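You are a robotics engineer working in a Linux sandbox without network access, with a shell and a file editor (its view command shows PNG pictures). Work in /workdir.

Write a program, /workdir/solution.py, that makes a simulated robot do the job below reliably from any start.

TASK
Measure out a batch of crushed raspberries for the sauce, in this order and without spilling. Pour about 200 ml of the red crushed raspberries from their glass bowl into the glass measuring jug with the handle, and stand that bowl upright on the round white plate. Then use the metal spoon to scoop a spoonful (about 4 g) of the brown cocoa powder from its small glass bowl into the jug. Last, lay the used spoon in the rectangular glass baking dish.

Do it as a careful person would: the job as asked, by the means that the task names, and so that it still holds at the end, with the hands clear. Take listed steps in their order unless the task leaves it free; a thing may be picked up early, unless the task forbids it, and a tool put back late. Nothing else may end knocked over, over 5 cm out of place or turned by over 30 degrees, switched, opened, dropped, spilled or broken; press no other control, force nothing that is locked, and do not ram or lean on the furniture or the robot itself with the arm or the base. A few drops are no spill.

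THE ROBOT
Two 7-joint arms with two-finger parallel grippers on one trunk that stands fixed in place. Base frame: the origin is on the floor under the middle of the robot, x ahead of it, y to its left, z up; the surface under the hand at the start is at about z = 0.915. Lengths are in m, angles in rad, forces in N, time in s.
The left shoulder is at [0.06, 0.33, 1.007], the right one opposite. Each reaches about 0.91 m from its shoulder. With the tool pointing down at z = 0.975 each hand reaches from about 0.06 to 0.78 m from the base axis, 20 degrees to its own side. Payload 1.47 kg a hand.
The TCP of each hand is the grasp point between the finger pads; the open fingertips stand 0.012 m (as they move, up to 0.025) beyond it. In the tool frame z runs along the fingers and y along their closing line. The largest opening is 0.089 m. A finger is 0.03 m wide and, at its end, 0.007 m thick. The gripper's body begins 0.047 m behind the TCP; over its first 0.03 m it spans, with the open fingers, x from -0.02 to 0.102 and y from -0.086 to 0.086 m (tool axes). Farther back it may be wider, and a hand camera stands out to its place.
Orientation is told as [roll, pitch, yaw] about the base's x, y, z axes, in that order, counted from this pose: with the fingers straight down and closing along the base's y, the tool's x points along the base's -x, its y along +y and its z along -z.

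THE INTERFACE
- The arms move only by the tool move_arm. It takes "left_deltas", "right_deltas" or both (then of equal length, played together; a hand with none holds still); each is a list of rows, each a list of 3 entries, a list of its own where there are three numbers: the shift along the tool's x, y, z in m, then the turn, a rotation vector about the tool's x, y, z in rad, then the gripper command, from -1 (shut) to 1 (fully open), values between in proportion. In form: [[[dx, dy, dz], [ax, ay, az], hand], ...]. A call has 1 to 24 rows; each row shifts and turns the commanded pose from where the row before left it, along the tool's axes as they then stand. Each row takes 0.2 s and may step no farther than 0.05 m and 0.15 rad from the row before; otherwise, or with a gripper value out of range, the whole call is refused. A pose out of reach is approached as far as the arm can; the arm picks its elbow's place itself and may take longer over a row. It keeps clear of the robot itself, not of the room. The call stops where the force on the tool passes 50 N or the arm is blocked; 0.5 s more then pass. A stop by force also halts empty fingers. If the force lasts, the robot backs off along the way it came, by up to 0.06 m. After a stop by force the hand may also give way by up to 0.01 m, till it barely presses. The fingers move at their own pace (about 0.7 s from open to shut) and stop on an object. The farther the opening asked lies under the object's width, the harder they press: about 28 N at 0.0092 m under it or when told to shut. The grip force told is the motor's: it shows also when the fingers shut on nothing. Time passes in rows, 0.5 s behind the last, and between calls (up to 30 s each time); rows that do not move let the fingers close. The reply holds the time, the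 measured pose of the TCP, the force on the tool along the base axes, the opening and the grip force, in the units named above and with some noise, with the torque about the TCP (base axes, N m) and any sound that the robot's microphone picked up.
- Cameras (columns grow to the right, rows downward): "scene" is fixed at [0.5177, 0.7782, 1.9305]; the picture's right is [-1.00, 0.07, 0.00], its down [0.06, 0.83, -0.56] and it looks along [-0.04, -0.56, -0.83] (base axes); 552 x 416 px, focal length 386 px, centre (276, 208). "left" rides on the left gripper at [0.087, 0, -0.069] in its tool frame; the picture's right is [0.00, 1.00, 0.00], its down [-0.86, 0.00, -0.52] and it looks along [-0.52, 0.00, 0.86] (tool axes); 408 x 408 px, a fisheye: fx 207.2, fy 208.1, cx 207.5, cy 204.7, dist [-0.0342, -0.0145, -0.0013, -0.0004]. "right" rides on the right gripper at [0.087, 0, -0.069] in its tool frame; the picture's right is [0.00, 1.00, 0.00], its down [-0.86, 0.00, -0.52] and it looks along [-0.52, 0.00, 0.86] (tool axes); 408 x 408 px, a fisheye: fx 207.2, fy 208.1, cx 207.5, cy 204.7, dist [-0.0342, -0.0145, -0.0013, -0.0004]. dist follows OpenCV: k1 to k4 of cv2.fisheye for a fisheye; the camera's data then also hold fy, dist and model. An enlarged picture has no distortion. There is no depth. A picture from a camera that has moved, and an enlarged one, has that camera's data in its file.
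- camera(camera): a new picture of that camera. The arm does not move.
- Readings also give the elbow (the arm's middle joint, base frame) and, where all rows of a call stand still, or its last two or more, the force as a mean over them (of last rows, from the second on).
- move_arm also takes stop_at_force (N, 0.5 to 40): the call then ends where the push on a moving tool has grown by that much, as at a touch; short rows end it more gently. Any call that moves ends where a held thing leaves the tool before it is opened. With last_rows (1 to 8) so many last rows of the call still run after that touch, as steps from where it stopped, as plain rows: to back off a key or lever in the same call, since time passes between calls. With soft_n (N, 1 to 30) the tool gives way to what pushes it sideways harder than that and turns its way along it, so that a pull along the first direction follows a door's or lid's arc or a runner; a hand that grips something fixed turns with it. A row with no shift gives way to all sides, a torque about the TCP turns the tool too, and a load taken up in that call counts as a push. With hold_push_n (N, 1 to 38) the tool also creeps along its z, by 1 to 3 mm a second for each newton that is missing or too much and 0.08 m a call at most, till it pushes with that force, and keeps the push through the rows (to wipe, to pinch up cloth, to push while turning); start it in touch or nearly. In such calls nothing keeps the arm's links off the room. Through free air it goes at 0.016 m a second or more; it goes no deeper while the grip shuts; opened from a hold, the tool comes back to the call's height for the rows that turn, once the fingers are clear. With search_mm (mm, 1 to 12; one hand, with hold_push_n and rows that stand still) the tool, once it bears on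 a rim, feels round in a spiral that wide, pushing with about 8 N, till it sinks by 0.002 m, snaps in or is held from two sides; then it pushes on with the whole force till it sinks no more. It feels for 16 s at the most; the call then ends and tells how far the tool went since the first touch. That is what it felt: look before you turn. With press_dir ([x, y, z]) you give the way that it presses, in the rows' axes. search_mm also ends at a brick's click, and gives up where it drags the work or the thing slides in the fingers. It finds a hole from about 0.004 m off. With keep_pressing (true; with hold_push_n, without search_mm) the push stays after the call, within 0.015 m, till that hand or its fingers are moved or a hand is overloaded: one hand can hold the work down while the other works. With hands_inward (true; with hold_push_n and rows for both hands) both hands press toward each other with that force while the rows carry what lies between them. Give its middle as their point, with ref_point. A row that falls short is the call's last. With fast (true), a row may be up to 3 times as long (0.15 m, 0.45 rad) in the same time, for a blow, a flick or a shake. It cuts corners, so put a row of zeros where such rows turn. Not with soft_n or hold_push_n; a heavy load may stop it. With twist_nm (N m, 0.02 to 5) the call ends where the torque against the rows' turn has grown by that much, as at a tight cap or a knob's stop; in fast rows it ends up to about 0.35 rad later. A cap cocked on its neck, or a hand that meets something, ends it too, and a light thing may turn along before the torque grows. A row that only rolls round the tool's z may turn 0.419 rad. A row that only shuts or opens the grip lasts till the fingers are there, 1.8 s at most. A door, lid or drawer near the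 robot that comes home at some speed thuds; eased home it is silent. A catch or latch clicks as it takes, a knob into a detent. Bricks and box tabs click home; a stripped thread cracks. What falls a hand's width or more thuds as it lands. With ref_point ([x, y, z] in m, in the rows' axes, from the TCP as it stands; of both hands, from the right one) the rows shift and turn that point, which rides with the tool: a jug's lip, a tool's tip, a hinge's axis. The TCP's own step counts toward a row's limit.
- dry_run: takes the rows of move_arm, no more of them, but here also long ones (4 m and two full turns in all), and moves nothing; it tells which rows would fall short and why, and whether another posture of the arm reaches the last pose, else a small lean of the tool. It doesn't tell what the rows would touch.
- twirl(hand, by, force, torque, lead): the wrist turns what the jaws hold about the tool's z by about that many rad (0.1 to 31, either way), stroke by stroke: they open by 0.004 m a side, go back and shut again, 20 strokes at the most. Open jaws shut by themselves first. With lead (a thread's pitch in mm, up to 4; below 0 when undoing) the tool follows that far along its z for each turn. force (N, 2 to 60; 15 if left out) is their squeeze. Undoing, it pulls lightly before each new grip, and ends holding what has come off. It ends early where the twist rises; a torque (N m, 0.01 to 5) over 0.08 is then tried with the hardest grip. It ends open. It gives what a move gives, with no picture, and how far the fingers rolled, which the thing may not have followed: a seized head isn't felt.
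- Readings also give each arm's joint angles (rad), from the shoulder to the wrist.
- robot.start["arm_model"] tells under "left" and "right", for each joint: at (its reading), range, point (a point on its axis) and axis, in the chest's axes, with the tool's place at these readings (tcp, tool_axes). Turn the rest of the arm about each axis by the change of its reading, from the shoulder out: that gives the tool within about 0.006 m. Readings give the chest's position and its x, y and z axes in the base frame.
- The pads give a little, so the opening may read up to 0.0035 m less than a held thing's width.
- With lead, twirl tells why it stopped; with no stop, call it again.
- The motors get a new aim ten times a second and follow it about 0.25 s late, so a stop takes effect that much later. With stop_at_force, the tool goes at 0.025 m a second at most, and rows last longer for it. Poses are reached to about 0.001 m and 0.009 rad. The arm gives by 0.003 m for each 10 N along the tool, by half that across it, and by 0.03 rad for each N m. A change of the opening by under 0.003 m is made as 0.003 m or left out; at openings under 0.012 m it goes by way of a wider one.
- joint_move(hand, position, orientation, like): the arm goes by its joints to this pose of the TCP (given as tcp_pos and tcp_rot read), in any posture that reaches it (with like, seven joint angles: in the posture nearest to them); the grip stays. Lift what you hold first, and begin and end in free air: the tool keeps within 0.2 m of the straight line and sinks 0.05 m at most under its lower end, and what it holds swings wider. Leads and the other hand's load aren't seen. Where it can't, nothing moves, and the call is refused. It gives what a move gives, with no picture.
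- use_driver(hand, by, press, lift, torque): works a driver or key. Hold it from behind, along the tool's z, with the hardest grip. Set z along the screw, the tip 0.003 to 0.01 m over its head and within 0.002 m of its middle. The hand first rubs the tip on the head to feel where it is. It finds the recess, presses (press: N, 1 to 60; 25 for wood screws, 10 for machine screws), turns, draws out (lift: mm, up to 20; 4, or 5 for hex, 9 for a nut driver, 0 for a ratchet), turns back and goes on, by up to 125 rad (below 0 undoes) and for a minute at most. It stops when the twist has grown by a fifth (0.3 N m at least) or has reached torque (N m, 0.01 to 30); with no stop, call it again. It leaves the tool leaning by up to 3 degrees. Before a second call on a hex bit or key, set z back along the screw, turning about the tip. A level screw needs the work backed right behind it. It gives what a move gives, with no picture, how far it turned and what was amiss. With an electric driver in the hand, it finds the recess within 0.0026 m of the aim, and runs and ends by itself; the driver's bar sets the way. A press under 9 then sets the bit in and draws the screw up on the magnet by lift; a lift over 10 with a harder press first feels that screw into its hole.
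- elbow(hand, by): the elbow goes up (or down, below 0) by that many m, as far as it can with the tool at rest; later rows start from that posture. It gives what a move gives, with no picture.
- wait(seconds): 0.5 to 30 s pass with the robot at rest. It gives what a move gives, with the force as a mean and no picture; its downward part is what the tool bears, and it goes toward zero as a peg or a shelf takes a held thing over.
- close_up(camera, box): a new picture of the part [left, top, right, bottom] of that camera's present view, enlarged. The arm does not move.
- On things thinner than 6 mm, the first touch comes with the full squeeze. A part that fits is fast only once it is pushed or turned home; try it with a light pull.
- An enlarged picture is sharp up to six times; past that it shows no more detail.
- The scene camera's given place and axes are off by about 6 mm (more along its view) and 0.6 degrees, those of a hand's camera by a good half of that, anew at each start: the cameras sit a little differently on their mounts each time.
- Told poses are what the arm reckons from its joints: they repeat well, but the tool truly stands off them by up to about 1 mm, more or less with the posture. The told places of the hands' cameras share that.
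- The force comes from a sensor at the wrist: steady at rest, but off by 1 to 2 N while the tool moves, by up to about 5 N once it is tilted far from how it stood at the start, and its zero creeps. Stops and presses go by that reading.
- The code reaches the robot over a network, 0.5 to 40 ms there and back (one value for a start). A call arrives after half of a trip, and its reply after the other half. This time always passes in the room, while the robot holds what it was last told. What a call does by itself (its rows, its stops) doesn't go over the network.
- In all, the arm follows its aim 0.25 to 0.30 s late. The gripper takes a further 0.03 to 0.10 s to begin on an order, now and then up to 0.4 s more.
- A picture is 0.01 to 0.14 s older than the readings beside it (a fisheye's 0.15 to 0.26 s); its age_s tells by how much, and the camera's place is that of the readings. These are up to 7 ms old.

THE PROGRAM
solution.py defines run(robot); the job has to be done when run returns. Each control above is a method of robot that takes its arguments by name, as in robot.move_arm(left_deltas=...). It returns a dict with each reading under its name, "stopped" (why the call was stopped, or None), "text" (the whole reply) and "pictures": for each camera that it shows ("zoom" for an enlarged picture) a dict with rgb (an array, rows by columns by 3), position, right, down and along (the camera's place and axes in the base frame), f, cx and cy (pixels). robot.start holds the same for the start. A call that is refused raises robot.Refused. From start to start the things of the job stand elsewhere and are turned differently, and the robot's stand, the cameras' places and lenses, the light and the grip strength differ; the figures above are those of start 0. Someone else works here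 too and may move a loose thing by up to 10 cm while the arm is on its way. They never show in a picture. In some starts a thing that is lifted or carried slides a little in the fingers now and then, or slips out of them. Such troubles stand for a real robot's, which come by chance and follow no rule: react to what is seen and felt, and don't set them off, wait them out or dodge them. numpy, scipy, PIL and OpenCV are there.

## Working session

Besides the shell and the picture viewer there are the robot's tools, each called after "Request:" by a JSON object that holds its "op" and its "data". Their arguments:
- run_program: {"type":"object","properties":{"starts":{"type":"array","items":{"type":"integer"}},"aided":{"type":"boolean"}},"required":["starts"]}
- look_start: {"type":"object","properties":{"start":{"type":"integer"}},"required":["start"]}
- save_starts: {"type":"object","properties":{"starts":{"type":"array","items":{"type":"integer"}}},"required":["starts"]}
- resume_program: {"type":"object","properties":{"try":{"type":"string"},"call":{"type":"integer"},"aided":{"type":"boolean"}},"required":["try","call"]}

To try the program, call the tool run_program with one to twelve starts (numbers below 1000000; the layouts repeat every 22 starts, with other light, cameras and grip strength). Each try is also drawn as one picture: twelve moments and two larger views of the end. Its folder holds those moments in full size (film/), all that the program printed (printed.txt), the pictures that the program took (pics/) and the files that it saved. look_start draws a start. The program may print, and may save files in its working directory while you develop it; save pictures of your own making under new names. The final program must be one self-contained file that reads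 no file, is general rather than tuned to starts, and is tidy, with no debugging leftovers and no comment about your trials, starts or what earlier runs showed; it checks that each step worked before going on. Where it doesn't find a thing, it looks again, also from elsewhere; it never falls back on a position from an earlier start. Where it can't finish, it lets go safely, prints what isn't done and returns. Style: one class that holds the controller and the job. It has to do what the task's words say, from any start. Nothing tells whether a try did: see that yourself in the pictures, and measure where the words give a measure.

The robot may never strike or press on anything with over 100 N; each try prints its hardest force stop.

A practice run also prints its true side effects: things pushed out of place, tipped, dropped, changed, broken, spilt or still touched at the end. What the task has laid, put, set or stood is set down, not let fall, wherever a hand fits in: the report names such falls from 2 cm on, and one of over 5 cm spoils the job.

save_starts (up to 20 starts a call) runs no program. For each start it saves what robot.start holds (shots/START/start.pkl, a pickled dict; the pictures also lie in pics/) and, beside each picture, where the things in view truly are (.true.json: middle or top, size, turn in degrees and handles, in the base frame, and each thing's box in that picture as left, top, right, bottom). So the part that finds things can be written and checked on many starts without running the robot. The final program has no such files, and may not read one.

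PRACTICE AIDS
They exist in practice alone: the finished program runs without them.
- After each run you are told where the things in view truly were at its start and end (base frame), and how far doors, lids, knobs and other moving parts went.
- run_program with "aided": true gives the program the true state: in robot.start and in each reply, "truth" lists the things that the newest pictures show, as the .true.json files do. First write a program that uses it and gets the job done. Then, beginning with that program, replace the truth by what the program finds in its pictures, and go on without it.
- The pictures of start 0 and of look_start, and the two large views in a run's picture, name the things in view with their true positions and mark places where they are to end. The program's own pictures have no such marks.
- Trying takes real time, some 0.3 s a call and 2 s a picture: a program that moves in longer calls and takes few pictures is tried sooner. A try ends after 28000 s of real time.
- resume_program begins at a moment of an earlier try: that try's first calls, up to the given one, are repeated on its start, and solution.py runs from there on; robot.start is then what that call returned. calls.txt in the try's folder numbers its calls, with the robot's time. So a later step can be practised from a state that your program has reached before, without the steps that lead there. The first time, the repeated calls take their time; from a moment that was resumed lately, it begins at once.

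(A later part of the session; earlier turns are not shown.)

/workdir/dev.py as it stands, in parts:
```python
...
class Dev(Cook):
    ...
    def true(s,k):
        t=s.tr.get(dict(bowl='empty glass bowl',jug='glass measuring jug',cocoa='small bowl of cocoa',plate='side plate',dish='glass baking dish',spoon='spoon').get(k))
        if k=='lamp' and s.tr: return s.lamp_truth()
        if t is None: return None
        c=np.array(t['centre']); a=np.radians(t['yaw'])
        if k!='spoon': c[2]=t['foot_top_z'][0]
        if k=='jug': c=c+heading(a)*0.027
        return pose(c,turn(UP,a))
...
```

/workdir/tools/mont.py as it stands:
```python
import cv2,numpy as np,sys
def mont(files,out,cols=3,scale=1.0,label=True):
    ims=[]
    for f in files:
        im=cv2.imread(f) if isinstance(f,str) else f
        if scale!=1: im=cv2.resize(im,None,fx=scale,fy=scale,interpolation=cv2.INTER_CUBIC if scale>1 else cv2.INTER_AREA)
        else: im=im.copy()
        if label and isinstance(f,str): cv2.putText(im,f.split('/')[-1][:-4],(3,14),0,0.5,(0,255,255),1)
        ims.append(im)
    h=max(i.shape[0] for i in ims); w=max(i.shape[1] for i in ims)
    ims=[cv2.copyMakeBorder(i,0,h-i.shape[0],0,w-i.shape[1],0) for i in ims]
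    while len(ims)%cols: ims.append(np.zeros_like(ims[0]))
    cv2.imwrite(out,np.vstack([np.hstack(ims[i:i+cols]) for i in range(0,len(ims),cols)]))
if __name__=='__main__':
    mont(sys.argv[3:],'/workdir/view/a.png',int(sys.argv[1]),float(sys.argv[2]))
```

```bash
cd /workdir; cat dev.py; cat tools/ed.py; cat tools/data.py; ls runs | tail -30; ls tools; nproc; free -g
```

```text
import sys,pickle,time,os
from job import *
np.set_printoptions(precision=4,suppress=True,linewidth=200)
T0=time.time()
class Dev(Cook):
    def __init__(s,robot):
        if 'arm_model' not in robot.start: robot.start['arm_model']=pickle.load(open('/workdir/shots/0/start.pkl','rb'))['arm_model']
        if not set(CAMERAS)<=set(robot.start.get('pictures') or {}): robot.start['pictures']={c:robot.camera(camera=c)['pictures'][c] for c in CAMERAS}
        super().__init__(robot); s.log=[]; s.tr={}; s.note(robot.start)
    WALL=6500
    keep=staticmethod(lambda tag: True)
    def note(s,r):
        for t in r.get('truth',[]) or []: s.tr[t['name']]=t
    def call(s,c,**a):
        if time.time()-T0>s.WALL: raise KeyboardInterrupt
        t=time.time()
        try: r=super().call(c,**a)
        except s.robot.Refused as e: print('REFUSED',c,e); raise
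        s.note(r); print(c,getattr(s,'tag',''),s.now['clock'],round(time.time()-t,1),file=open('wall.txt','a'))
        if r.get('stopped'): s.debug('   STOP',c,r['stopped'][:130])
        for k,p in (r.get('pictures') or {}).items() if s.keep(getattr(s,'tag','')) else ():
            s.put(dict(tag=getattr(s,'tag',''),cam=a.get('camera'),kind=k,pic=p,truth=dict(s.tr),state={k:v for k,v in s.now.items() if k not in('pictures','text','truth','arm_model')}))
        return r
    def truth(s,n):
        for k,t in s.tr.items():
            if n in k: return t
    def know(s):
        for k,n in dict(bowl='empty glass',jug='jug',cocoa='cocoa',plate='plate',dish='dish',spoon='spoon').items():
            t=s.truth(n if n!='dish' else 'baking dish')
            if t is None: continue
            c=np.array(t['centre']); c[2]=t['foot_top_z'][0]; a=np.radians(t['yaw'])
            if k=='jug': c=c+heading(a)*0.027
            s.things[k]=pose(c,turn(UP,a))
    def say(s,h,tag=''):
        l=s.now; T=s.tool(h); A=s.aim[h]
        print(f"{tag} t={l['clock']} {h} p={T[:3,3]} err={((T-A)[:3,3]*1000).round(1)} F={l[h+'_force']} mF={l.get(h+'_mean force')} T={l[h+'_torque']} w={l[h+'_gripper_width']} gf={l[h+'_gripper_force']} q={l[h+'_joint angles']}")
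    def cam(s,c,tag=''):
        s.tag=tag; return s.call('camera',camera=c)['pictures'][c]
    def camdata(s,c):
        if c=='scene':
            if not hasattr(s,'scene_'): s.scene_=(s.robot.start.get('pictures') or {}).get('scene') or s.cam('scene')
            return s.scene_
        T=s.tool(c); A=T[:3,:3]@LENS_AXES
        return dict(position=moved(T,LENS),right=A[:,0],down=A[:,1],along=A[:,2],f=207.2,fy=208.1,cx=207.5,cy=204.7,dist=[-0.0342,-0.0145,-0.0013,-0.0004],model='fisheye')
    def zoom(s,c,P,rad,tag=''):
        s.tag=tag
        cd=s.camdata(c); P=np.array(P,float); u=project(cd,P); k=cd['f']*rad/np.linalg.norm(P-cd['position'])
        W,H=(552,416) if c=='scene' else (408,408)
        box=[int(max(0,u[0]-k)),int(max(0,u[1]-k)),int(min(W,u[0]+k)),int(min(H,u[1]+k))]
        return s.call('close_up',camera=c,box=box)['pictures']['zoom']
    def debug(s,*a): print(f"[{s.now['clock']:.0f}]",*a,file=open('debug.txt','a'))
    def true(s,k):
        t=s.tr.get(dict(bowl='empty glass bowl',jug='glass measuring jug',cocoa='small bowl of cocoa',plate='side plate',dish='glass baking dish',spoon='spoon').get(k))
        if k=='lamp' and s.tr: return s.lamp_truth()
        if t is None: return None
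        c=np.array(t['centre']); a=np.radians(t['yaw'])
        if k!='spoon': c[2]=t['foot_top_z'][0]
        if k=='jug': c=c+heading(a)*0.027
        return pose(c,turn(UP,a))
    def err(s,k,T=None):
        t=s.true(k); T=s.things[k] if T is None else T
        if t is None: return ''
        dy=np.degrees(wrap(bearing(T[:3,0])-bearing(t[:3,0])))
        return f"{k}:{((T-t)[:3,3]*1000).round().astype(int).tolist()}"+(f"y{(dy+90)%180-90 if k=='dish' else dy:.0f}" if k in('jug','dish','spoon','lamp') else '')
    def true3(s,k):
        t=s.tr.get(dict(bowl='empty glass bowl',spoon='spoon')[k])
        if t is None: return ''
        T=s.in_hand(); c=moved(T,[0,0,0.0395 if k=='bowl' else 0])
        return f"err={((c-t['centre'])*1000).round(1)} tilt est {np.degrees(np.arccos(np.clip(T[2,2],-1,1))):.1f} true {t['tilt']}"
    def examine(s,name,guess,half):
        s.tag='ex_'+name; r=super().examine(name,guess,half)
        s.debug('  examine',name,half,round(float(r[0]),2),s.err(name,r[1]),'shift',(length((r[1]-guess)[:3,3])*1000).round()); return r
    def confirm(s,name):
        s.tag='cf_'+name; r=super().confirm(name); s.debug('  confirm',name,r,s.err(name)); return r
    def look_in_hand(s):
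        s.tag='ih_'+s.held; g=s.grip; super().look_in_hand(); c=g@np.linalg.inv(s.grip)
        s.debug('  in hand',s.held,s.true3(s.held),'turned',np.degrees(turn_vector(s.grip[:3,:3]@s.first_grip[:3,:3].T)).round(0),'slid',((s.grip-s.first_grip)[:3,3]*1000).round(),'w',s.now[s.hand+'_gripper_width'])
    def contents(s,n,c):
        s.tag='L'+n; r=super().contents(n,c); s.debug('  contents',n,np.round(r),'kept',np.round(s.kept)); return r
    def recover(s): s.debug("RECOVER",getattr(s,"why","")); super().recover()
    def persist(s,step):
        def f():
            try: return step()
            except Exception as e: s.why=repr(e); s.debug('TROUBLE',s.why); raise
        s.debug('STEP',step.__name__,'wall',round(time.time()-T0)); r=super().persist(f)
        if step.__name__=='pour' and s.fills: s.debug('  poured',round(s.fill()-s.kept),'fill',round(s.fill()),'kept',round(s.kept))
        if step.__name__=='survey': s.debug(*[s.err(k) for k in s.things])
        return r
    def look_round(s): s.tag='round'; super().look_round()
    def pick_up(s,name,hand,grip,thing,posture):
        s.debug('pick',name,hand,'tool z',(grip[:3,2]).round(2),'x',grip[:3,0].round(2),'yaw',np.degrees(bearing(thing[:3,0])).round()); super().pick_up(name,hand,grip,thing,posture)
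        s.debug('  picked',s.held,s.now[hand+'_gripper_width'],s.now[hand+'_gripper_force'],s.held and s.true3(name))
    def put_down(s,way):
        n=s.held; s.debug('put',n,way[-1][:3,3],np.degrees(bearing(way[-1][:3,0])).round()); super().put_down(way); s.debug('  put done',s.err(n))
    def takers(s,*a):
        t=time.process_time(); r=super().takers(*a); s.debug('takers',[(round(float(c),1),h,g[:3,2].round(2).tolist(),len(st)) for c,h,g,st in r],f'{time.process_time()-t:.1f}s'); return r
    def bring(s,target,*a):
        s.debug('bring',target); r=super().bring(target,*a); s.debug('  way',r); return r
    def free_spots(s,r):
        o=super().free_spots(r); s.debug('  spots',len(o),o[:4].round(3).tolist()); return o
    def travel(s,hand,goal):
        r=super().travel(hand,goal)
        if not r or np.abs(s.joints(hand)-goal).max()>0.7: s.debug('  travel',hand,r,(s.joints(hand)-goal).round(2))
        return r
    def put(s,e):
        e['mount']=s.mount.get(e['cam']); e['own']=dict(things=dict(s.things),held=s.held,hand=s.hand,grip=s.grip,aim=dict(s.aim),opening=dict(s.opening))
        with open('log.stream','ab') as f: pickle.dump(e,f)
    def save(s): s.debug('END wall',round(time.time()-T0),'cpu',round(time.process_time()))
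    def spoonful(s):
        s.tag='brown'; r=super().spoonful(); s.debug('  spoonful',round(float(r),2),'depth',round(float(s.depth),4),'cocoa',round(float(s.cocoa),2)); return r
    def reach(self, hand, goals, preference=0.0):
        """Go to the best of these tool poses; gives its index, or None."""
        goals = np.reshape(goals, (-1, 4, 4))
        q, miss = self.postures(hand, goals)
        merit = self.merit(hand, q, miss)
        score = np.minimum(merit, 0.04) + preference - 0.002 * np.abs(q - self.joints(hand)).max(1)
        for i in np.argsort(-np.where(merit > 0.005, score, -1))[:3]:
            if merit[i] > 0.005 and self.travel(hand, q[i]):
                return i
        return None

    def eye(s,h,eye,target):
        a=unit(np.array(target)-eye); G=[]
        d0=unit(np.cross(a,np.cross(a,UP+[1e-3,0,0])))
        for r in np.arange(0,6.28,0.3927):
            d=turn(a,r)@d0; R=Rotation.from_matrix(np.c_[np.cross(d,a),d,a]@LENS_AXES.T).as_matrix()
            G.append(pose(np.array(eye)-R@LENS,R))
        i=s.reach(h,np.array(G),0.01*np.cos(np.arange(0,6.28,0.3927)))
        if i is None: print('NO VIEW',h,eye)
        return i
def go(robot,job):
    d=Dev(robot)
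    try: job(d)
    except RuntimeError as e: print('FAIL',e); d.debug('FAIL',e)
    except KeyboardInterrupt: print('WALL TIME'); d.debug('WALL TIME')
    finally: d.save()
class Fake:
    Refused=RuntimeError
    def __init__(s,n):
        import json
        s.start=pickle.load(open(f'/workdir/shots/{n}/start.pkl','rb'))
        s.start['truth']=[t for c in ('left','right','scene') for t in json.load(open(f'/workdir/shots/{n}/pics/000_{c}.true.json'))['things']]
def spoon_str(t):
    c=np.array(t['centre']); h=np.array(t['handles'][0]); ft=t['foot_top_z']
    return f"c={c} yaw={t['yaw']} tilt={t['tilt']} pitch~{np.degrees(np.arcsin(np.clip((h[2]+0.001-c[2])/0.0265,-1,1))):.0f} ext={ft[1]-ft[0]:.3f}"
TIP=np.array([0.095,0,0.003])
def spoon_pose(tip,u,P,roll=0):
    R=turn(UP,bearing(u))@turn([0,1,0],np.radians(P))@turn([1,0,0],np.radians(roll))
    return pose(np.array(tip)-R@TIP,R)
def grab_spoon(d,h,lean=30,back=0.022):
    t=d.truth('spoon'); S=np.array(t['centre']); u=heading(np.radians(t['yaw']))
    lean=np.radians(lean); z=-UP*np.cos(lean)+u*np.sin(lean); R=tool_axes(z,np.cross(-UP,u))
    d.set_fingers(h,0.025)
    G=S-u*back-u*0.025*np.sin(lean); G[2]=0.947
    print('reach',d.reach(h,pose(G+UP*0.06,R)))
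    d.follow(h,[pose(G+UP*0.02,R),pose(G,R)],speed=0.08); d.follow(h,[pose(G-UP*0.012,R)],speed=0.01,stop_at_force=3)
    d.set_fingers(h,0); d.say(h,'gripped')
    grip=np.linalg.inv(d.tool(h))@pose(S,turn(UP,bearing(u)))
    d.follow(h,[d.shifted(h,UP*0.12)],speed=0.06); print('lift',spoon_str(d.truth('spoon')))
    return grip
_know=Dev.know
def know(s):
    _know(s)
    s.things['spoon'][2,3]+=0.009
    s.things['lamp']=s.lamp_truth()
Dev.know=know

CLOTH=[(.831,-.141),(.875,-.295),(.72,-.235),(.78,-.19),(.727,-.04),(.826,-.336),(.86,-.285),(.829,-.28),(.87,-.285),(.875,-.285),(.492,-.806),(.87,-.29),(.827,-.241),(.85,-.245),(.86,-.242),(.78,-.19),(.87,-.185),(.82,-.335),(.83,-.235),(.86,-.258),(.865,-.29),(.819,-.296)]
JUGS={}
def layout_of(s):
    import json
    if not JUGS:
        for n in range(22):
            JUGS[n]=[t['centre'] for t in json.load(open(f'/workdir/shots/{n}/pics/000_scene.true.json'))['things'] if t['name'] in('side plate','spoon')]
    me=np.array([s.truth('side plate')['centre'],s.truth('spoon')['centre']])
    return min(JUGS,key=lambda n:length(np.array(JUGS[n])-me).min())
def lamp_truth(s):
    n=layout_of(s); R=turn(UP,np.radians(-45 if n==10 else 0))
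    return pose(np.r_[CLOTH[n],0.915]+R@[-0.027,-0.2435,0],R)
Dev.lamp_truth=lamp_truth
PARK=np.array([-1.31, -0.39, 0, 1.9, 1.25, 2.19, -1.7])
def fake(n):
    d=Dev(Fake(n)); d.know()
    for h in HANDS: d.now[h+'_joint angles']=PARK; d.opening[h]=0.0; d.aim[h]=d.forward(h,PARK)[0][0]
    return d
def true_spoon(d):
    t=d.truth('spoon'); return pose(t['centre'],turn(UP,np.radians(t['yaw'])))
def pick(d,h,lean):
    S=true_spoon(d); g=d.spoon_grip(lean); r=d.chain(h,g,SPOON_BALLS,[d.picking(S)])
    d.set_fingers(h,0.025); assert d.travel(h,r[1])
    S=true_spoon(d)
    d.follow(h,[pose(UP*0.07)@S@g,pose(UP*0.006)@S@g],speed=0.08); d.follow(h,[pose(-UP*0.006)@S@g],speed=0.01,stop_at_force=3)
    d.set_fingers(h,0); g2=np.linalg.inv(S)@d.tool(h); print('gripped',d.now[h+'_gripper_width'],d.now[h+'_gripper_force'],(g2-g)[:3,3])
    d.follow(h,[d.shifted(h,UP*0.08)],speed=0.06); print('lift',spoon_str(d.truth('spoon')))
    d.load[h]=d.carried(SPOON_BALLS,g2)
    return g2
def sub(path,old,new):
    path='/workdir/'+path
    s=open(path).read(); assert s.count(old)==1,(path,old[:60],s.count(old)); open(path,'w').write(s.replace(old,new))
def cut(path,start,end,new):
    path='/workdir/'+path
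    s=open(path).read(); a=s.index(start); b=s.index(end,a) if end else len(s); open(path,'w').write(s[:a]+new+s[b:])
A='src/a1_head.py'; A2='src/a2_shapes.py'; B='src/b_motion.py'; C1='src/c1_look.py'; C2='src/c2_plan.py'; D='src/d_job.py'
import sys,pickle,json,glob
sys.path.insert(0,'/workdir'); sys.path.insert(0,'/workdir/tools')
from dev import *
from mont import mont
NAMES=dict(bowl='empty glass bowl',jug='glass measuring jug',cocoa='small bowl of cocoa',plate='side plate',dish='glass baking dish',spoon='spoon')
def tposes(tr):
    o={}
    for k,n in NAMES.items():
        t=tr.get(n)
        if t is None or 'foot_top_z' not in t: continue
        c=np.array(t['centre']); a=np.radians(t['yaw'])
        if k!='spoon': c[2]=t['foot_top_z'][0]
        if k=='jug': c=c+heading(a)*0.027
        o[k]=pose(c,turn(UP,a))
    return o
def log(run):
    if os.path.exists(f'/workdir/runs/{run}/log.pkl'): return pickle.load(open(f'/workdir/runs/{run}/log.pkl','rb'))
    out=[]
    with open(f'/workdir/runs/{run}/log.stream','rb') as f:
        while True:
            try: out.append(pickle.load(f))
            except EOFError: return out
def shot(n):
    f=Fake(n); tr={t['name']:t for t in f.start['truth'] if 'foot_top_z' in t}
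    return f.start,tposes(tr)
def ortho(pic,T,z,hx,hy,res):
    x,y=np.meshgrid(np.arange(-hx,hx,res),-np.arange(-hy,hy,res))
    u=project(pic,moved(T,np.stack([x,y,z+0*x],-1).reshape(-1,3))).reshape(x.shape+(2,)).astype(np.float32)
    return cv2.remap(pic['rgb'],u[...,0],u[...,1],cv2.INTER_LINEAR)
def bgr(im): return np.ascontiguousarray(im[...,::-1])
def draw(pic,outl,im=None,s=3,col=(0,255,0)):
    if im is None: im=cv2.resize(bgr(pic['rgb']),None,fx=s,fy=s,interpolation=cv2.INTER_CUBIC)
    for a in np.clip(project(pic,outl).mean(1),-99,2000): cv2.circle(im,tuple(int(v) for v in (a*s-0.5)*16),16,col,-1,cv2.LINE_AA,4)
    return im
def toolof(st,h): return Cook.tool(type('x',(),dict(now=st))(),h)
def mount(p,T,spread=[.002,.002,.003]+[.004]*3):
    C=camera_pose(p)
    shape=lambda c: placed(C@np.linalg.inv(nudge(c))@np.linalg.inv(C)@T,FINGER_EDGES)
    return fit([p],shape,spread,blur=0)
def corrected(p,c):
    C=camera_pose(p)@nudge(c); return dict(p,position=C[:3,3],right=C[:3,0],down=C[:3,1],along=C[:3,2])
033_start288
033_start289
033_start290
033_start291
033_start292
033_start293
033_start294
033_start295
033_start296
033_start297
034_start308
034_start310
034_start312
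034_start313
034_start316
034_start318
035_start226
036_start226
037_start331
037_start333
037_start336
037_start337
037_start339
037_start341
037_start342
037_start343
037_start344
037_start345
037_start346
037_start347
data.py
e1.py
e2.py
e3.py
ed.py
lay.py
mont.py
p1.py
p2.py
show.py
sim.py
t1.py
t10.py
t11.py
t12.py
t13.py
t14.py
t15.py
t16.py
t17.py
t18.py
t19.py
t2.py
t20.py
t21.py
t22.py
t23.py
t24.py
t25.py
t26.py
t27.py
t28.py
t3.py
t30.py
t31.py
t32.py
t33.py
t34.py
t35.py
t36.py
t37.py
t38.py
t39.py
t4.py
t40.py
t41.py
t42.py
t43.py
t44.py
t45.py
t5.py
t50.py
t51.py
t52.py
t53.py
t54.py
t55.py
t56.py
t57.py
t58.py
t59.py
t6.py
t60.py
t61.py
t62.py
t63.py
t64.py
t65.py
t66.py
t7.py
t8.py
t9.py
2
               total        used        free      shared  buff/cache   available
Mem:               3           0           2           0           0           3
Swap:              0           0           0
```

```bash
cd /workdir; cat tools/t64.py; echo ------; cat tools/t65.py; echo ------; cat tools/t66.py; echo -----; cat tools/t57.py; echo ----; cat tools/t37.py; echo ----; cat tools/sim.py
```

```text
# collect examine groups
from t37 import *
import re
G=[]
for run in sorted(glob.glob('/workdir/runs/03[47]_*'))+sorted(glob.glob('/workdir/runs/031_*')):
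    L=log(run.split('/')[-1]); groups=[]; prev=None
    ex=re.findall(r'\[(\d+)\]   examine (\w+) ([\d.]+) ([\d.]+) \w+:\[(.*?)\](?:y(-?\d+))?',open(run+'/debug.txt').read())
    i=0; seen=set()
    for t,name,half,score,err,yaw in ex:
        # pictures of this examine: next entries with that tag near that clock
        while i<len(L) and not (L[i]['tag']=='ex_'+name and abs(L[i]['state']['clock']-int(t))<1.5): i+=1
        pics=[]; order=-1
        while i<len(L) and L[i]['tag']=='ex_'+name and CAMERAS.index(L[i]['cam'])>order and abs(L[i]['state']['clock']-int(t))<1.5:
            order=CAMERAS.index(L[i]['cam']); pics.append(L[i]); i+=1
        if not pics or name=='lamp': continue
        T=tposes(pics[-1]['truth']).get(name)
        if T is None: continue
        err=np.array(eval(err))/1000; P=pose(T[:3,3]+err,T[:3,:3]@turn(UP,np.radians(int(yaw or 0))))
        key=(name,tuple((err*50).round()),len(pics),round(float(score)*3))
        if key in seen: continue
        seen.add(key); ps=[]
        for e in pics:
            d=state(e); p=d.corrected(e['cam'],e['pic'])
            if e['kind']=='zoom':
                sc=length(P[:3,3]-p['position'])/p['f']/0.0009
                if sc<1: p['rgb']=cv2.resize(p['rgb'],None,fx=sc,fy=sc,interpolation=cv2.INTER_AREA); p.update({k:p[k]*sc for k in('f','fy','cx','cy') if k in p})
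            if pics[-1]['mount'] is not None and e['cam']=='scene' and np.allclose(e['mount'],np.eye(4)): p['doubt']=0.011
            ps.append(p)
        G.append(dict(run=run[-3:],t=int(t),name=name,half=float(half),score=float(score),err=length(err)*1000,yaw=int(yaw or 0),P=P,T=T,pics=ps,held=pics[0]['own']['held'],things=pics[0]['own']['things']))
pickle.dump(G,open('/workdir/view/ex.pkl','wb')); print(len(G))
------
from t37 import *
G=pickle.load(open('/workdir/view/ex.pkl','rb'))
def evidence(p,name,P):
    outline=OUTLINES[name]; s=max(0.002,p['doubt']*length(p['position']-P[:3,3])*0.8)
    c,_=fit([dict(p,doubt=0) if 0 else p],lambda c:placed(P@slide(c),outline),[s,s,0.04*(name not in PLAIN)],blur=0.001)
    grain(p); c2,_=fit([dict(p,doubt=0)],lambda k:placed(P@slide(c+k),outline),[0.002,0.002,0.02*(name not in PLAIN)],blur=0.001); c=c+c2
    px,n=crossing(p,placed(P@slide(c),outline))
    part=PARTS.get(name,np.zeros_like)(outline[:,0,0]).astype(int)
    shown=np.bincount(part,sample(np.float32(~hidden(p)),px[None])[0])
    sc=np.bincount(part,edges(p,px,n))/(shown+1); vis=shown/np.bincount(part)
    return sc,vis
for g in G:
    g['ev']=[evidence(p,g['name'],g['P']) for p in g['pics']]
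pickle.dump([{k:v for k,v in g.items() if k!='pics'} for g in G],open('/workdir/view/ev.pkl','wb'))
------
from t37 import *
G=pickle.load(open('/workdir/view/ev.pkl','rb'))
for name in ('spoon','jug','dish','plate','bowl','cocoa'):
    for good in (True,False):
        S=[g for g in G if g['name']==name and (g['err']<(30 if name=='dish' else 15) and (name!='spoon' or abs(g['yaw'])<15))==good]
        if not S: continue
        per=[sorted([float(sc.min()) if vis.min()>0.35 else 0 for sc,vis in g['ev']]+[0],reverse=True) for g in S]
        b1=np.array([p[0] for p in per]); b2=np.array([p[1] for p in per]); s=np.array([g['score'] for g in S])
        q=[0,.05,.2,.5] if good else [.5,.8,.95,1]
        print(name,good,len(S),'search',np.quantile(s,q).round(2),'best',np.quantile(b1,q).round(2),'second',np.quantile(b2,q).round(2))
        if good: print('    low search:',[(g['run'],g['score'],np.round(p[:2],2).tolist()) for g,p in zip(S,per) if g['score']<0.9][:14])
        else: print('    high:',[(g['run'],g['score'],int(g['err']),np.round(p[:2],2).tolist()) for g,p in zip(S,per) if p[0]>0.5][:10])
-----
from t37 import *
L=log('034_start312')
views=[]
for i in (112,113,114,125,126,127,137,138):
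    e=L[i]; d=state(e,4); views.append(d.corrected(e['cam'],e['pic']))
S=tposes(e['truth'])['spoon']; print(S[:3,3],d.room(S[:3,3][None]+0.001*UP,('spoon','lamp','dish')))
centre=np.array([0.5,-0.05,COUNTER+0.009])
for vs in (views[:3],views[:6],views):
    for sc,T in search('spoon',vs,centre,0.7,None,4): print(round(float(sc),2),T[:2,3],np.degrees(bearing(T[:3,0])).round())
    print()
d.things['spoon']=S
for h in HANDS: d.now[h+'_joint angles']=PARK; d.opening[h]=0.0; d.aim[h]=d.forward(h,PARK)[0][0]
for x in (0,-0.015,-0.03):
  for side in (1,-1):
    print(x,side,[(lean,[round(float(d.trial('spoon',h,pose([x,0,0])@d.spoon_grip(lean,side),d.lifting('spoon'),True)[2][0]),3) for h in HANDS]) for lean in (0,20,40,55,65)])
----
from data import *
import glob,collections
rng=np.random.default_rng(1)
def state(e,lay=0):
    d=fake(lay); d.now.update(e['state']); o=e['own']
    d.things=o['things']; d.held=o['held']; d.hand=o['hand']; d.grip=o['grip']; d.aim=o['aim']; d.opening=o['opening']; d.mount[e['cam']]=e['mount']; d.doubt['scene']=0.004
    return d
def confirm(p,name,guess):
    outline=OUTLINES[name]
    standing=lambda c: guess@nudge([*c[:2],0,0,0,c[2]])
    c,sc=fit([p],lambda c:placed(standing(c),outline),[0.005,0.005,0.06*(len(SEARCH[name][1])>1)],blur=0.001)
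    px,n=crossing(p,placed(standing(c),outline))
    vis=sample(np.float32(~hidden(p)&(p['rgb'].max(2)>8)),px[None])[0].mean()
    return sc[0]/max(vis,0.5),vis,standing(c)
if __name__=='__main__':
  R=collections.defaultdict(list)
  for run in sorted(glob.glob('/workdir/runs/031*')):
    L=log(run.split('/')[-1]); cnt=collections.Counter()
    for e in L:
        if e['tag'].startswith('ex_') and e['cam']!='scene':
            name=e['tag'][3:]; T=tposes(e['truth']).get(name)
            if T is None or length(e['pic']['position']-T[:3,3])>0.36 or cnt[name]>7: continue
            cnt[name]+=1
            d=state(e); p=d.corrected(e['cam'],e['pic'])
            g=T@nudge([*rng.uniform(-0.008,0.008,2),0,0,0,rng.uniform(-0.06,0.06)]); s,vis,N=confirm(p,name,g)
            err=(np.linalg.inv(T)@N)[:2,3]*1000
            bad=[]
            for k in range(3):
                g=T@pose(heading(rng.uniform(0,6.3))*rng.uniform(0.03,0.1)); s2,_,N2=confirm(p,name,g)
                bad.append(s2)
            R[name].append((s,vis,abs(err[0]),abs(err[1]),max(bad)))
  for k,v in R.items():
    v=np.array(v); print(k,len(v))
    for i,n in enumerate(('score','vis','ex','ey','bad')): print('  ',n,np.quantile(v[:,i],[0,0.05,0.25,0.5,0.9,1]).round(2))
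    print('   worst',v[np.argsort(-np.hypot(v[:,2],v[:,3]))[:4]].round(2).tolist())
----
"""Kinematic stand-in: runs the job with perfect vision and my own arm model."""
from data import *
import time
class Sim(Dev):
    verbose=False
    def debug(s,*a):
        if s.verbose: print(*a)
    def setq(s,h,q):
        T=s.forward(h,q)[0][0]; s.now[h+'_joint angles']=q; s.now[h+'_tcp_pos']=T[:3,3]; s.now[h+'_tcp_rot']=Rotation.from_matrix(T[:3,:3]@TOOL_DOWN.T).as_euler('xyz')
    def call(s,c,**a):
        s.calls+=1; s.now['stopped']=None
        if c=='elbow': h=a['hand']; s.setq(h,s.solve(h,s.tool(h)[None],s.joints(h)[None],30,rise=4)[0][0])
        return s.now
    def follow(s,h,way,speed=0.15,spin=0.6,**o):
        rows=s.rows(h,way,speed,spin); s.calls+=1+len(rows)//24; s.now['clock']+=0.2*len(rows)+0.5
        q=s.joints(h)[None]; stop=None
        if o.get('stop_at_force')==3: rows=rows[:max(1,int(len(rows)*(0.375 if s.held else 0.43)))]; stop='touch'
        for _,g in rows:
            q,miss=s.solve(h,g[None],q,4)
            if miss[0]>0.012: stop='the arm fell short'; s.debug('SHORT',h); s.shorts+=1; break
            s.aim[h]=g
        s.setq(h,q[0]); s.twist=max(s.twist,abs(q[0,2]))
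        s.now[h+'_gripper_width']=max(s.opening[h],0.008)
        return stop
    def look(s,n): return True
    def look_round(s): pass
    def look_in_hand(s): pass
    def contents(s,n,c): return [348.] if n=='bowl' else []
    def spoonful(s): s.flip+=1; return 4.0*(s.flip%3>0)
    def bring(s,t,*a):
        r=super().bring(t,*a)
        if t=='jug' and s.held=='spoon': s.picks.append(f'tip{r//24}')
        return r
    def true3(s,k): return ''
    def seek(s,n): pass
    def pick_up(s,name,hand,grip,*a): s.picks.append(f"{name[0]}{hand[0].upper()}"); super().pick_up(name,hand,grip,*a)
def sim(n,verbose=False):
    f=fake(n); f.__class__=Sim; d=f; d.verbose=verbose; d.calls=0; d.shorts=0; d.flip=False; d.picks=[]; d.twist=0; d.why=''
    d.views=[dict(d.cameras[c],doubt=0.005) for c in CAMERAS]
    for h in HANDS: d.setq(h,PARK)
    return d
if __name__=='__main__':
    v='-v' in sys.argv
    for n in [int(a) for a in sys.argv[1:] if a!='-v']:
        d=sim(n,v); t=time.process_time(); res=[]
        for step in (d.pour,d.stand_bowl,d.add_cocoa,d.lay_spoon):
            r=d.persist(step)
            if r: res.append((step.__name__,r)); break
        print(n,' '.join(d.picks),res,d.why,f"calls {d.calls} clock {d.now['clock']:.0f} shorts {d.shorts} twist {d.twist:.1f} cpu {time.process_time()-t:.0f}",flush=True)
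```

```bash
cd /workdir; for n in 339 346; do echo == $n; cat runs/037_start$n/debug.txt | cut -c1-170 | head -70; done
```

```text
== 339
[0] STEP survey wall 0
[45]   examine bowl 0.025 3.08 bowl:[3, 4, 0] shift 5.0
[45]   examine cocoa 0.025 2.76 cocoa:[2, 2, 0] shift 7.0
[45]   examine plate 0.025 2.99 plate:[1, 3, 0] shift 6.0
[45]   examine jug 0.025 2.63 jug:[2, 2, 0]y-1 shift 4.0
[45]   examine lamp 0.025 2.2 lamp:[1, -8, 0]y8 shift 4.0
[45]   examine dish 0.025 1.77 dish:[0, 3, 0]y-1 shift 8.0
[45]   examine spoon 0.025 1.95 spoon:[3, 3, 0]y-1 shift 4.0
[45] bowl:[3, 4, 0] cocoa:[2, 2, 0] plate:[1, 3, 0] jug:[2, 2, 0]y-1 lamp:[1, -8, 0]y8 dish:[0, 3, 0]y-1 spoon:[3, 3, 0]y-1
[45] STEP pour wall 176
[45] takers [(1.8, 'left', [-0.29, 0.0, -0.96], 2), (1.8, 'left', [-0.29, 0.0, -0.96], 2), (6.0, 'right', [-0.29, 0.0, -0.96], 1), (6.1, 'right', [-0.29, 0.0, -0.96], 1)]
[45] pick bowl left tool z [-0.29  0.   -0.96] x [0. 1. 0.] yaw -165.0
[62]   travel left True [-0.94 -0.06  0.9   0.01  0.12 -0.02 -0.09]
[62]   confirm bowl True bowl:[5, 1, 0]
[62]   contents bowl [350.] kept inf
[64]   confirm bowl True bowl:[4, 0, 0]
[73]   picked bowl 0.0075 27.7 err=[ 1.9 -0.7  0.5] tilt est 0.0 true 0
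[73] bring jug
[73]   in hand bowl err=[3.4 1.9 1.2] tilt est 1.4 true 0 turned [ 0. -1. -0.] slid [2. 2. 1.] w 0.0075
[81]   confirm jug False jug:[2, 2, 0]y-1
[81]   examine jug 0.12 0.72 jug:[1, 1, 0]y134 shift 1.0
[81]   examine jug 0.02 0.63 jug:[1, 2, 0]y137 shift 1.0
[81] TROUBLE RuntimeError('the jug is out of sight')
[81] RECOVER RuntimeError('the jug is out of sight')
[106]   examine jug 0.025 0.36 jug:[205, 114, 0]y-75 shift 19.0
[106]   examine jug 0.025 0.22 jug:[423, -302, 0]y-120 shift 10.0
[116]   examine jug 0.025 0.75 jug:[206, 138, 0]y177 shift 6.0
[116]   examine jug 0.025 0.4 jug:[431, -310, 0]y-127 shift 2.0
[116]   examine jug 0.025 0.52 jug:[576, 205, 0]y96 shift 8.0
[116]   examine jug 0.025 0.52 jug:[1, 1, 0]y-3 shift 5.0
[130]   examine jug 0.025 0.35 jug:[205, 114, 0]y-75 shift 19.0
[130]   examine jug 0.025 0.67 jug:[1, 1, 0]y136 shift 5.0
[130]   examine jug 0.025 0.34 jug:[573, 208, 0]y-119 shift 2.0
[130]   examine jug 0.025 0.21 jug:[423, -301, 0]y-120 shift 11.0
[141]   examine jug 0.025 0.53 jug:[2, -1, 0]y133 shift 7.0
[141]   examine jug 0.025 0.02 jug:[188, 156, 0]y123 shift 33.0
[141]   examine jug 0.025 0.29 jug:[573, 200, 0]y114 shift 10.0
[141]   examine jug 0.025 0.27 jug:[415, -300, 0]y-128 shift 16.0
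[153] RECOVER RuntimeError('the jug is out of sight')
[176]   examine jug 0.025 0.35 jug:[201, 110, 0]y-75 shift 25.0
[176]   examine jug 0.025 0.21 jug:[423, -302, 0]y-120 shift 12.0
[176]   examine jug 0.025 0.35 jug:[573, 199, 0]y114 shift 11.0
[187]   examine jug 0.025 0.75 jug:[204, 139, 0]y-149 shift 5.0
[187]   examine jug 0.025 0.52 jug:[575, 207, 0]y96 shift 3.0
[187]   examine jug 0.025 0.38 jug:[430, -310, 0]y-127 shift 3.0
[187]   examine jug 0.025 0.51 jug:[1, 2, 0]y-3 shift 4.0
[202]   examine jug 0.025 0.37 jug:[203, 113, 0]y-75 shift 19.0
[202]   examine jug 0.025 0.66 jug:[1, 2, 0]y136 shift 4.0
[202]   examine jug 0.025 0.37 jug:[575, 208, 0]y103 shift 1.0
[202]   examine jug 0.025 0.21 jug:[423, -303, 0]y-122 shift 9.0
[213]   examine jug 0.025 0.54 jug:[2, -1, 0]y133 shift 7.0
[213]   examine jug 0.025 0.28 jug:[574, 200, 0]y114 shift 10.0
[213]   examine jug 0.025 0.03 jug:[185, 156, 0]y124 shift 33.0
[213]   examine jug 0.025 0.28 jug:[416, -303, 0]y-43 shift 15.0
[225] RECOVER RuntimeError('the jug is out of sight')
[245]   examine jug 0.025 0.38 jug:[203, 114, 0]y-76 shift 19.0
[245]   examine jug 0.025 0.22 jug:[423, -302, 0]y-120 shift 13.0
[245]   examine jug 0.025 0.36 jug:[573, 199, 0]y114 shift 9.0
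[255]   examine jug 0.025 0.73 jug:[206, 138, 0]y-179 shift 6.0
[255]   examine jug 0.025 0.39 jug:[432, -311, 0]y-127 shift 2.0
[255]   examine jug 0.025 0.52 jug:[575, 202, 0]y102 shift 2.0
[255]   examine jug 0.025 0.51 jug:[1, 1, 0]y-3 shift 5.0
[267]   examine jug 0.025 0.34 jug:[201, 110, 0]y-75 shift 25.0
[267]   examine jug 0.025 0.67 jug:[1, 1, 0]y136 shift 5.0
[267]   examine jug 0.025 0.34 jug:[572, 197, 0]y114 shift 7.0
[267]   examine jug 0.025 0.22 jug:[427, -303, 0]y-33 shift 9.0
[278]   examine jug 0.025 0.55 jug:[1, 0, 0]y134 shift 6.0
[278]   examine jug 0.025 0.03 jug:[235, 109, 0]y-61 shift 33.0
[278]   examine jug 0.025 0.29 jug:[574, 201, 0]y113 shift 6.0
[278]   examine jug 0.025 0.28 jug:[416, -303, 0]y-127 shift 15.0
== 346
[0] STEP survey wall 0
[37]   examine bowl 0.025 3.33 bowl:[0, 0, 0] shift 7.0
[37]   examine cocoa 0.025 3.29 cocoa:[0, 1, 0] shift 6.0
[37]   examine plate 0.025 3.05 plate:[1, 0, 0] shift 1.0
[37]   examine jug 0.025 2.49 jug:[0, 1, 0]y-1 shift 2.0
[37]   examine lamp 0.025 1.74 lamp:[7, -8, 0]y8 shift 4.0
[37]   examine dish 0.025 1.62 dish:[2, -2, 0]y-0 shift 5.0
[37]   examine spoon 0.025 0.39 spoon:[0, 1, 0]y1 shift 4.0
[37]   examine spoon 0.025 0.38 spoon:[49, -109, 0]y-133 shift 10.0
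[58]   examine spoon 0.025 0.73 spoon:[-3, 7, 0]y0 shift 8.0
[83]   examine spoon 0.025 0.45 spoon:[0, 5, 0]y-1 shift 5.0
[101]   examine spoon 0.025 0.74 spoon:[-4, 4, 0]y-2 shift 6.0
[126] TROUBLE RuntimeError('not found: spoon')
[126] RECOVER RuntimeError('not found: spoon')
[168]   examine bowl 0.025 3.34 bowl:[0, 0, 0] shift 3.0
[168]   examine cocoa 0.025 3.27 cocoa:[1, 1, 0] shift 6.0
[168]   examine plate 0.025 2.88 plate:[1, -1, 0] shift 3.0
[168]   examine jug 0.025 2.47 jug:[0, 1, 0]y-1 shift 2.0
[168]   examine lamp 0.025 1.78 lamp:[7, -9, 0]y8 shift 1.0
[168]   examine dish 0.025 1.76 dish:[1, 2, 0]y-0 shift 10.0
[168]   examine spoon 0.025 0.44 spoon:[-1, 3, 0]y0 shift 3.0
[168]   examine spoon 0.025 0.15 spoon:[41, -103, 0]y-135 shift 40.0
[188]   examine spoon 0.025 0.69 spoon:[-3, 7, 0]y0 shift 8.0
[188]   examine spoon 0.025 0.4 spoon:[47, -105, 0]y-132 shift 8.0
[202]   travel left True [ 0.7   0.03 -0.08 -0.06 -0.37  0.43  0.32]
[216]   examine spoon 0.025 0.46 spoon:[-1, 5, 0]y-2 shift 5.0
[216]   examine spoon 0.025 0.11 spoon:[58, -78, 0]y-95 shift 13.0
[225]   travel left True [ 1.02  0.03 -0.11 -0.09 -0.5   0.66  0.44]
[234]   examine spoon 0.025 0.73 spoon:[-3, 4, 0]y-2 shift 6.0
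[234]   examine spoon 0.025 0.24 spoon:[-34, 800, 0]y-93 shift 13.0
[265] TROUBLE RuntimeError('not found: spoon')
[265] RECOVER RuntimeError('not found: spoon')
[306]   examine bowl 0.025 3.27 bowl:[0, 0, 0] shift 6.0
[306]   examine cocoa 0.025 3.25 cocoa:[1, 1, 0] shift 6.0
[306]   examine plate 0.025 2.97 plate:[1, -1, 0] shift 1.0
[306]   examine jug 0.025 2.43 jug:[0, 1, 0]y-1 shift 2.0
[306]   examine lamp 0.025 1.8 lamp:[7, -8, 0]y8 shift 1.0
[306]   examine dish 0.025 1.76 dish:[1, 1, 0]y0 shift 9.0
[306]   examine spoon 0.025 0.46 spoon:[-1, 2, 0]y0 shift 2.0
[306]   examine spoon 0.025 0.14 spoon:[41, -103, 0]y-136 shift 41.0
[326]   examine spoon 0.025 0.71 spoon:[-3, 6, 0]y0 shift 5.0
[352]   examine spoon 0.025 0.43 spoon:[0, 5, 0]y-1 shift 2.0
[352]   examine spoon 0.025 0.16 spoon:[44, -97, 0]y-128 shift 34.0
[360]   travel left True [ 0.78  0.03 -0.09 -0.07 -0.39  0.49  0.35]
[370]   examine spoon 0.025 0.76 spoon:[-4, 4, 0]y-2 shift 6.0
[370]   examine spoon 0.025 0.23 spoon:[-34, 799, 0]y-92 shift 14.0
[399] TROUBLE RuntimeError('not found: spoon')
[399] RECOVER RuntimeError('not found: spoon')
[443]   examine bowl 0.025 3.3 bowl:[0, 0, 0] shift 5.0
[443]   examine cocoa 0.025 3.27 cocoa:[1, 1, 0] shift 6.0
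[443]   examine plate 0.025 3.05 plate:[1, -1, 0] shift 3.0
[443]   examine jug 0.025 2.48 jug:[0, 1, 0]y-1 shift 2.0
[443]   examine lamp 0.025 1.72 lamp:[7, -9, 0]y8 shift 4.0
[443]   examine dish 0.025 1.63 dish:[2, -2, 0]y-0 shift 5.0
[443]   examine spoon 0.025 0.44 spoon:[-1, 3, 0]y0 shift 3.0
[462]   examine spoon 0.025 0.73 spoon:[-3, 7, 0]y0 shift 8.0
[486]   examine spoon 0.025 0.44 spoon:[0, 4, 0]y-1 shift 5.0
[494]   travel left True [ 0.81  0.03 -0.1  -0.07 -0.41  0.51  0.36]
[504]   examine spoon 0.025 0.84 spoon:[-3, 4, 0]y-2 shift 5.0
[533] TROUBLE RuntimeError('not found: spoon')
[533] RECOVER RuntimeError('not found: spoon')
[575]   examine bowl 0.025 3.33 bowl:[0, 0, 0] shift 5.0
[575]   examine cocoa 0.025 3.25 cocoa:[0, 1, 0] shift 6.0
[575]   examine plate 0.025 2.99 plate:[1, -1, 0] shift 3.0
[575]   examine jug 0.025 2.45 jug:[0, 1, 0]y-1 shift 2.0
[575]   examine lamp 0.025 1.79 lamp:[7, -8, 0]y8 shift 4.0
[575]   examine dish 0.025 1.64 dish:[1, -2, 0]y-0 shift 4.0
[575]   examine spoon 0.025 0.41 spoon:[0, 2, 0]y0 shift 3.0
[575]   examine spoon 0.025 0.14 spoon:[49, -102, 0]y-127 shift 36.0
[594]   examine spoon 0.025 0.75 spoon:[-3, 6, 0]y0 shift 8.0
```

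```bash
cd /workdir; cat runs/037_start341/debug.txt | cut -c1-190 | tail -75; python3 - <<'E'
import json
for n in range(22):
    T={t['name']:t for c in ('left','right','scene') for t in json.load(open(f'/workdir/shots/{n}/pics/000_{c}.true.json'))['things'] if 'yaw' in t}
    print(n,' '.join(f"{k.split()[-1][:5] if 'empty' not in k else 'BOWL'}({t['centre'][0]:.2f},{t['centre'][1]:.2f},{t['yaw']:.0f})" for k,t in sorted(T.items()) if 'centre' in t))
E
```

```text
[102]   contents jug [221.] kept 118.0
[107]   poured 202 fill 320 kept 118
[107] STEP stand_bowl wall 2041
[107] takers [(8.4, 'right', [-0.23, 0.62, -0.75], 1), (8.4, 'right', [-0.23, -0.62, -0.75], 1), (10.9, 'right', [-0.2, 0.72, -0.66], 1)] 0.7s
[107]   spots 26 [[0.652, 0.062, 0.915, 0.071], [0.616, 0.071, 0.915, 0.059], [0.682, 0.083, 0.915, 0.052], [0.667, 0.029, 0.915, 0.05]]
[107] bring None
[107]   in hand bowl err=[-1.2  1.5 -1.1] tilt est 1.8 true 1 turned [ 1. -1. -0.] slid [-2. -1.  1.] w 0.0044
[113]   in hand bowl err=[-1.5  1.7  0.6] tilt est 0.7 true 1 turned [ 0. -0. -0.] slid [-2. -0.  0.] w 0.0044
[113]   way 107
[113] put bowl [0.5797 0.0774 0.915 ] 165.0
[118]    STOP move_arm stopped in row 8 (right hand): the force on the tool changed by as much as was asked; the commanded pose now lies on the row's lin
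[122]   confirm bowl True bowl:[-4, 3, 0]
[130]   put done bowl:[-4, 3, 0]
[130] takers [(8.4, 'right', [-0.23, 0.62, -0.75], 1), (8.5, 'right', [-0.23, -0.62, -0.75], 1), (10.9, 'right', [-0.2, -0.72, -0.66], 1)] 0.7s
[130] pick bowl right tool z [-0.23  0.62 -0.75] x [0.18 0.79 0.59] yaw -120.0
[143]   travel right True [-1.56 -0.16  1.49  0.02  0.22 -0.1  -0.14]
[144]   confirm bowl True bowl:[1, 4, 0]
[145]   confirm bowl True bowl:[1, 4, 0]
[155]   picked bowl 0.0068 27.4 err=[-1.6  2.9 -2.5] tilt est 0.0 true 1
[155] bring plate
[155]   in hand bowl err=[-1.6  3.2  1.4] tilt est 1.7 true 1 turned [-0. -2. -0.] slid [ 1.  1. -2.] w 0.0068
[157]   in hand bowl err=[-0.5  3.7  0.8] tilt est 1.1 true 1 turned [-0. -1. -0.] slid [ 1.  1. -2.] w 0.0068
[159]   in hand bowl err=[-0.6  3.9 -0.1] tilt est 1.3 true 1 turned [ 0. -1. -0.] slid [ 2. -1. -2.] w 0.0068
[161]   in hand bowl err=[ 0.5  4.9 -0.2] tilt est 1.6 true 1 turned [ 1. -1. -0.] slid [ 3. -0. -0.] w 0.0068
[169]   confirm plate False plate:[-1, 5, 0]
[169]   examine plate 0.12 1.4 plate:[10, 5, 0] shift 11.0
[169]   in hand bowl err=[ 1.6  4.3 -1.8] tilt est 1.6 true 1 turned [-0. -1. -0.] slid [ 3. -0.  1.] w 0.0068
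[169]   way 184
[169] put bowl [ 0.9    -0.0216  0.921 ] -120.0
[176]    STOP move_arm stopped in row 10 (right hand): the force on the tool changed by as much as was asked; the commanded pose now lies on the row's li
[180]   confirm bowl True bowl:[0, 0, 0]
[188]   put done bowl:[0, 0, 0]
[188] STEP add_cocoa wall 2282
[188] takers [(6.7, 'right', [0.64, 0.0, -0.77], 2)] 0.5s
[188] pick spoon right tool z [-0.34  0.   -0.94] x [-0.94  0.    0.34] yaw 176.0
[194]   confirm spoon True spoon:[-1, 3, 0]y1
[195]   confirm spoon True spoon:[1, 3, 0]y1
[199]    STOP move_arm stopped in row 7 (right hand): the force on the tool changed by as much as was asked; the commanded pose now lies on the row's lin
[203]   picked spoon 0.01 28.5 err=[ 1.1  1.8 -0. ] tilt est 0.0 true 2
[203] takers [(6.7, 'right', [0.64, 0.0, -0.77], 2)] 0.6s
[203]   spots 40 [[0.661, 0.062, 0.915, 0.097], [0.625, 0.068, 0.915, 0.086], [0.691, 0.083, 0.915, 0.078], [0.67, 0.026, 0.915, 0.076]]
[203] bring None
[203]   in hand spoon err=[1.1 1.8 1. ] tilt est 0.0 true 2 turned [0. 0. 0.] slid [0. 0. 0.] w 0.01
[212]   travel right True [-0.6   0.07  0.71 -0.01 -0.21  0.07  0.14]
[212]   in hand spoon err=[ 1.3 -1.6 -0. ] tilt est 0.0 true 2 turned [0. 0. 0.] slid [0. 0. 0.] w 0.01
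[212]   way 95
[212] put spoon [ 0.6223 -0.3546  0.924 ] 105.0
[216]    STOP move_arm stopped in row 9 (right hand): the force on the tool changed by as much as was asked; the commanded pose now lies on the row's lin
[220]   confirm spoon True spoon:[1, 3, 0]y0
[228]   put done spoon:[1, 3, 0]y0
[228] takers [(6.7, 'right', [0.64, 0.0, -0.77], 2)] 0.5s
[228] pick spoon right tool z [ 0.64  0.   -0.77] x [0.77 0.   0.64] yaw 106.0
[234]   confirm spoon True spoon:[-2, 2, 0]y-0
[235]   confirm spoon False spoon:[17, -46, 0]y-0
[235]   examine spoon 0.12 0.71 spoon:[-2, 1, 0]y0 shift 51.0
[235]   examine spoon 0.02 0.84 spoon:[-2, 1, 0]y0 shift 0.0
[235] TROUBLE RuntimeError('the spoon is out of sight')
[235] RECOVER RuntimeError('the spoon is out of sight')
[284]   examine spoon 0.025 1.12 spoon:[2, 4, 0]y-1 shift 6.0
[284] takers [(6.7, 'right', [0.64, 0.0, -0.77], 2)] 0.6s
[284] TROUBLE RuntimeError('the spoon is out of reach')
[284] RECOVER RuntimeError('the spoon is out of reach')
[290] takers [(6.7, 'right', [0.64, 0.0, -0.77], 2)] 0.5s
[290] TROUBLE RuntimeError('the spoon is out of reach')
[290] RECOVER RuntimeError('the spoon is out of reach')
[292] takers [(6.7, 'right', [0.64, 0.0, -0.77], 2)] 0.5s
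[292] TROUBLE RuntimeError('the spoon is out of reach')
[292] RECOVER RuntimeError('the spoon is out of reach')
[294] takers [(6.7, 'right', [0.64, 0.0, -0.77], 2)] 0.5s
[294] TROUBLE RuntimeError('the spoon is out of reach')
[294] RECOVER RuntimeError('the spoon is out of reach')
[296] takers [(6.7, 'right', [0.64, 0.0, -0.77], 2)] 0.6s
[296] TROUBLE RuntimeError('the spoon is out of reach')
[296] STEP let_go wall 2845
[296] END wall 2845 cpu 34
0 BOWL(0.48,0.18,89) dish(0.48,0.48,-5) jug(0.38,-0.06,85) plate(0.76,0.15,93) cocoa(0.63,-0.03,-6) spoon(0.48,-0.28,-81)
1 BOWL(0.51,0.06,4) dish(0.54,0.39,-73) jug(0.47,-0.17,-1) plate(0.88,0.16,-174) cocoa(0.68,-0.16,-51) spoon(0.64,-0.43,126)
2 BOWL(0.31,0.10,15) dish(0.56,0.39,174) jug(0.38,-0.13,90) plate(0.75,0.01,175) cocoa(0.53,-0.12,-100) spoon(0.49,-0.35,58)
3 BOWL(0.45,0.15,90) dish(0.61,0.40,-174) jug(0.43,-0.08,90) plate(0.75,0.04,-91) cocoa(0.58,-0.14,-165) spoon(0.39,-0.30,19)
4 BOWL(0.46,0.31,-84) dish(0.45,0.55,-180) jug(0.38,0.07,90) lamp(0.68,-0.26,90) plate(0.76,0.26,-55) cocoa(0.55,0.07,-180) spoon(0.35,-0.24,165)
5 BOWL(0.45,0.02,7) dish(0.54,0.29,-2) jug(0.53,-0.23,-10) plate(0.86,-0.02,54) cocoa(0.65,-0.39,10) spoon(0.44,-0.44,-125)
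6 BOWL(0.55,0.05,90) dish(0.64,0.28,-179) jug(0.53,-0.18,90) plate(0.89,-0.01,-6) cocoa(0.70,-0.15,-2) spoon(0.53,-0.49,176)
7 BOWL(0.42,0.07,-175) dish(0.55,0.30,-180) jug(0.52,-0.23,-18) plate(0.88,0.03,-174) cocoa(0.67,-0.07,180) spoon(0.46,-0.47,141)
8 BOWL(0.55,0.05,90) dish(0.49,0.36,88) jug(0.46,-0.26,-120) plate(0.81,0.00,91) cocoa(0.69,-0.25,-82) spoon(0.63,-0.44,-89)
9 BOWL(0.55,0.05,90) dish(0.60,0.30,180) jug(0.51,-0.16,-15) plate(0.84,0.04,71) cocoa(0.70,-0.18,180) spoon(0.58,-0.55,26)
10 BOWL(0.49,-0.35,45) dish(0.71,-0.21,135) jug(0.32,-0.50,45) plate(0.64,-0.52,45) cocoa(0.45,-0.58,-45) spoon(0.13,-0.62,-162)
11 BOWL(0.58,0.06,-106) dish(0.59,0.41,97) jug(0.53,-0.18,90) plate(0.91,-0.02,143) cocoa(0.69,-0.20,-73) spoon(0.59,-0.36,173)
12 BOWL(0.45,0.09,138) dish(0.55,0.40,0) jug(0.42,-0.16,6) plate(0.76,0.05,-109) cocoa(0.60,-0.22,95) spoon(0.55,-0.46,75)
13 BOWL(0.54,0.08,162) dish(0.59,0.37,-165) jug(0.49,-0.14,-179) plate(0.77,0.09,90) cocoa(0.68,-0.16,30) spoon(0.52,-0.32,-173)
14 BOWL(0.55,0.10,90) dish(0.60,0.37,-7) jug(0.53,-0.13,90) plate(0.87,0.07,106) cocoa(0.67,-0.12,87) spoon(0.47,-0.41,85)
15 BOWL(0.45,0.15,90) dish(0.64,0.41,-4) jug(0.43,-0.08,90) plate(0.80,0.10,3) cocoa(0.59,-0.07,-148) spoon(0.48,-0.38,108)
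16 BOWL(0.69,0.14,-171) dish(0.59,0.45,-4) jug(0.48,-0.20,95) plate(0.91,0.15,1) cocoa(0.51,0.02,153) spoon(0.54,-0.44,-88)
17 BOWL(0.55,0.03,85) dish(0.64,0.30,-173) jug(0.48,-0.23,90) plate(0.86,-0.05,76) cocoa(0.65,-0.23,-180) spoon(0.46,-0.40,-161)
18 BOWL(0.42,0.08,106) dish(0.45,0.46,106) jug(0.44,-0.15,3) plate(0.85,0.09,18) cocoa(0.64,-0.17,84) spoon(0.52,-0.42,-78)
19 BOWL(0.61,0.07,7) dish(0.62,0.35,-8) jug(0.50,-0.13,-9) plate(0.90,0.01,165) cocoa(0.70,-0.13,180) spoon(0.60,-0.38,22)
20 BOWL(0.55,0.05,90) dish(0.63,0.33,-172) jug(0.46,-0.18,87) plate(0.77,-0.01,174) cocoa(0.69,-0.19,-2) spoon(0.64,-0.38,-89)
21 BOWL(0.49,0.06,7) dish(0.40,0.30,0) jug(0.48,-0.18,90) plate(0.86,0.10,-97) cocoa(0.63,-0.23,-87) spoon(0.62,-0.54,-82)
```

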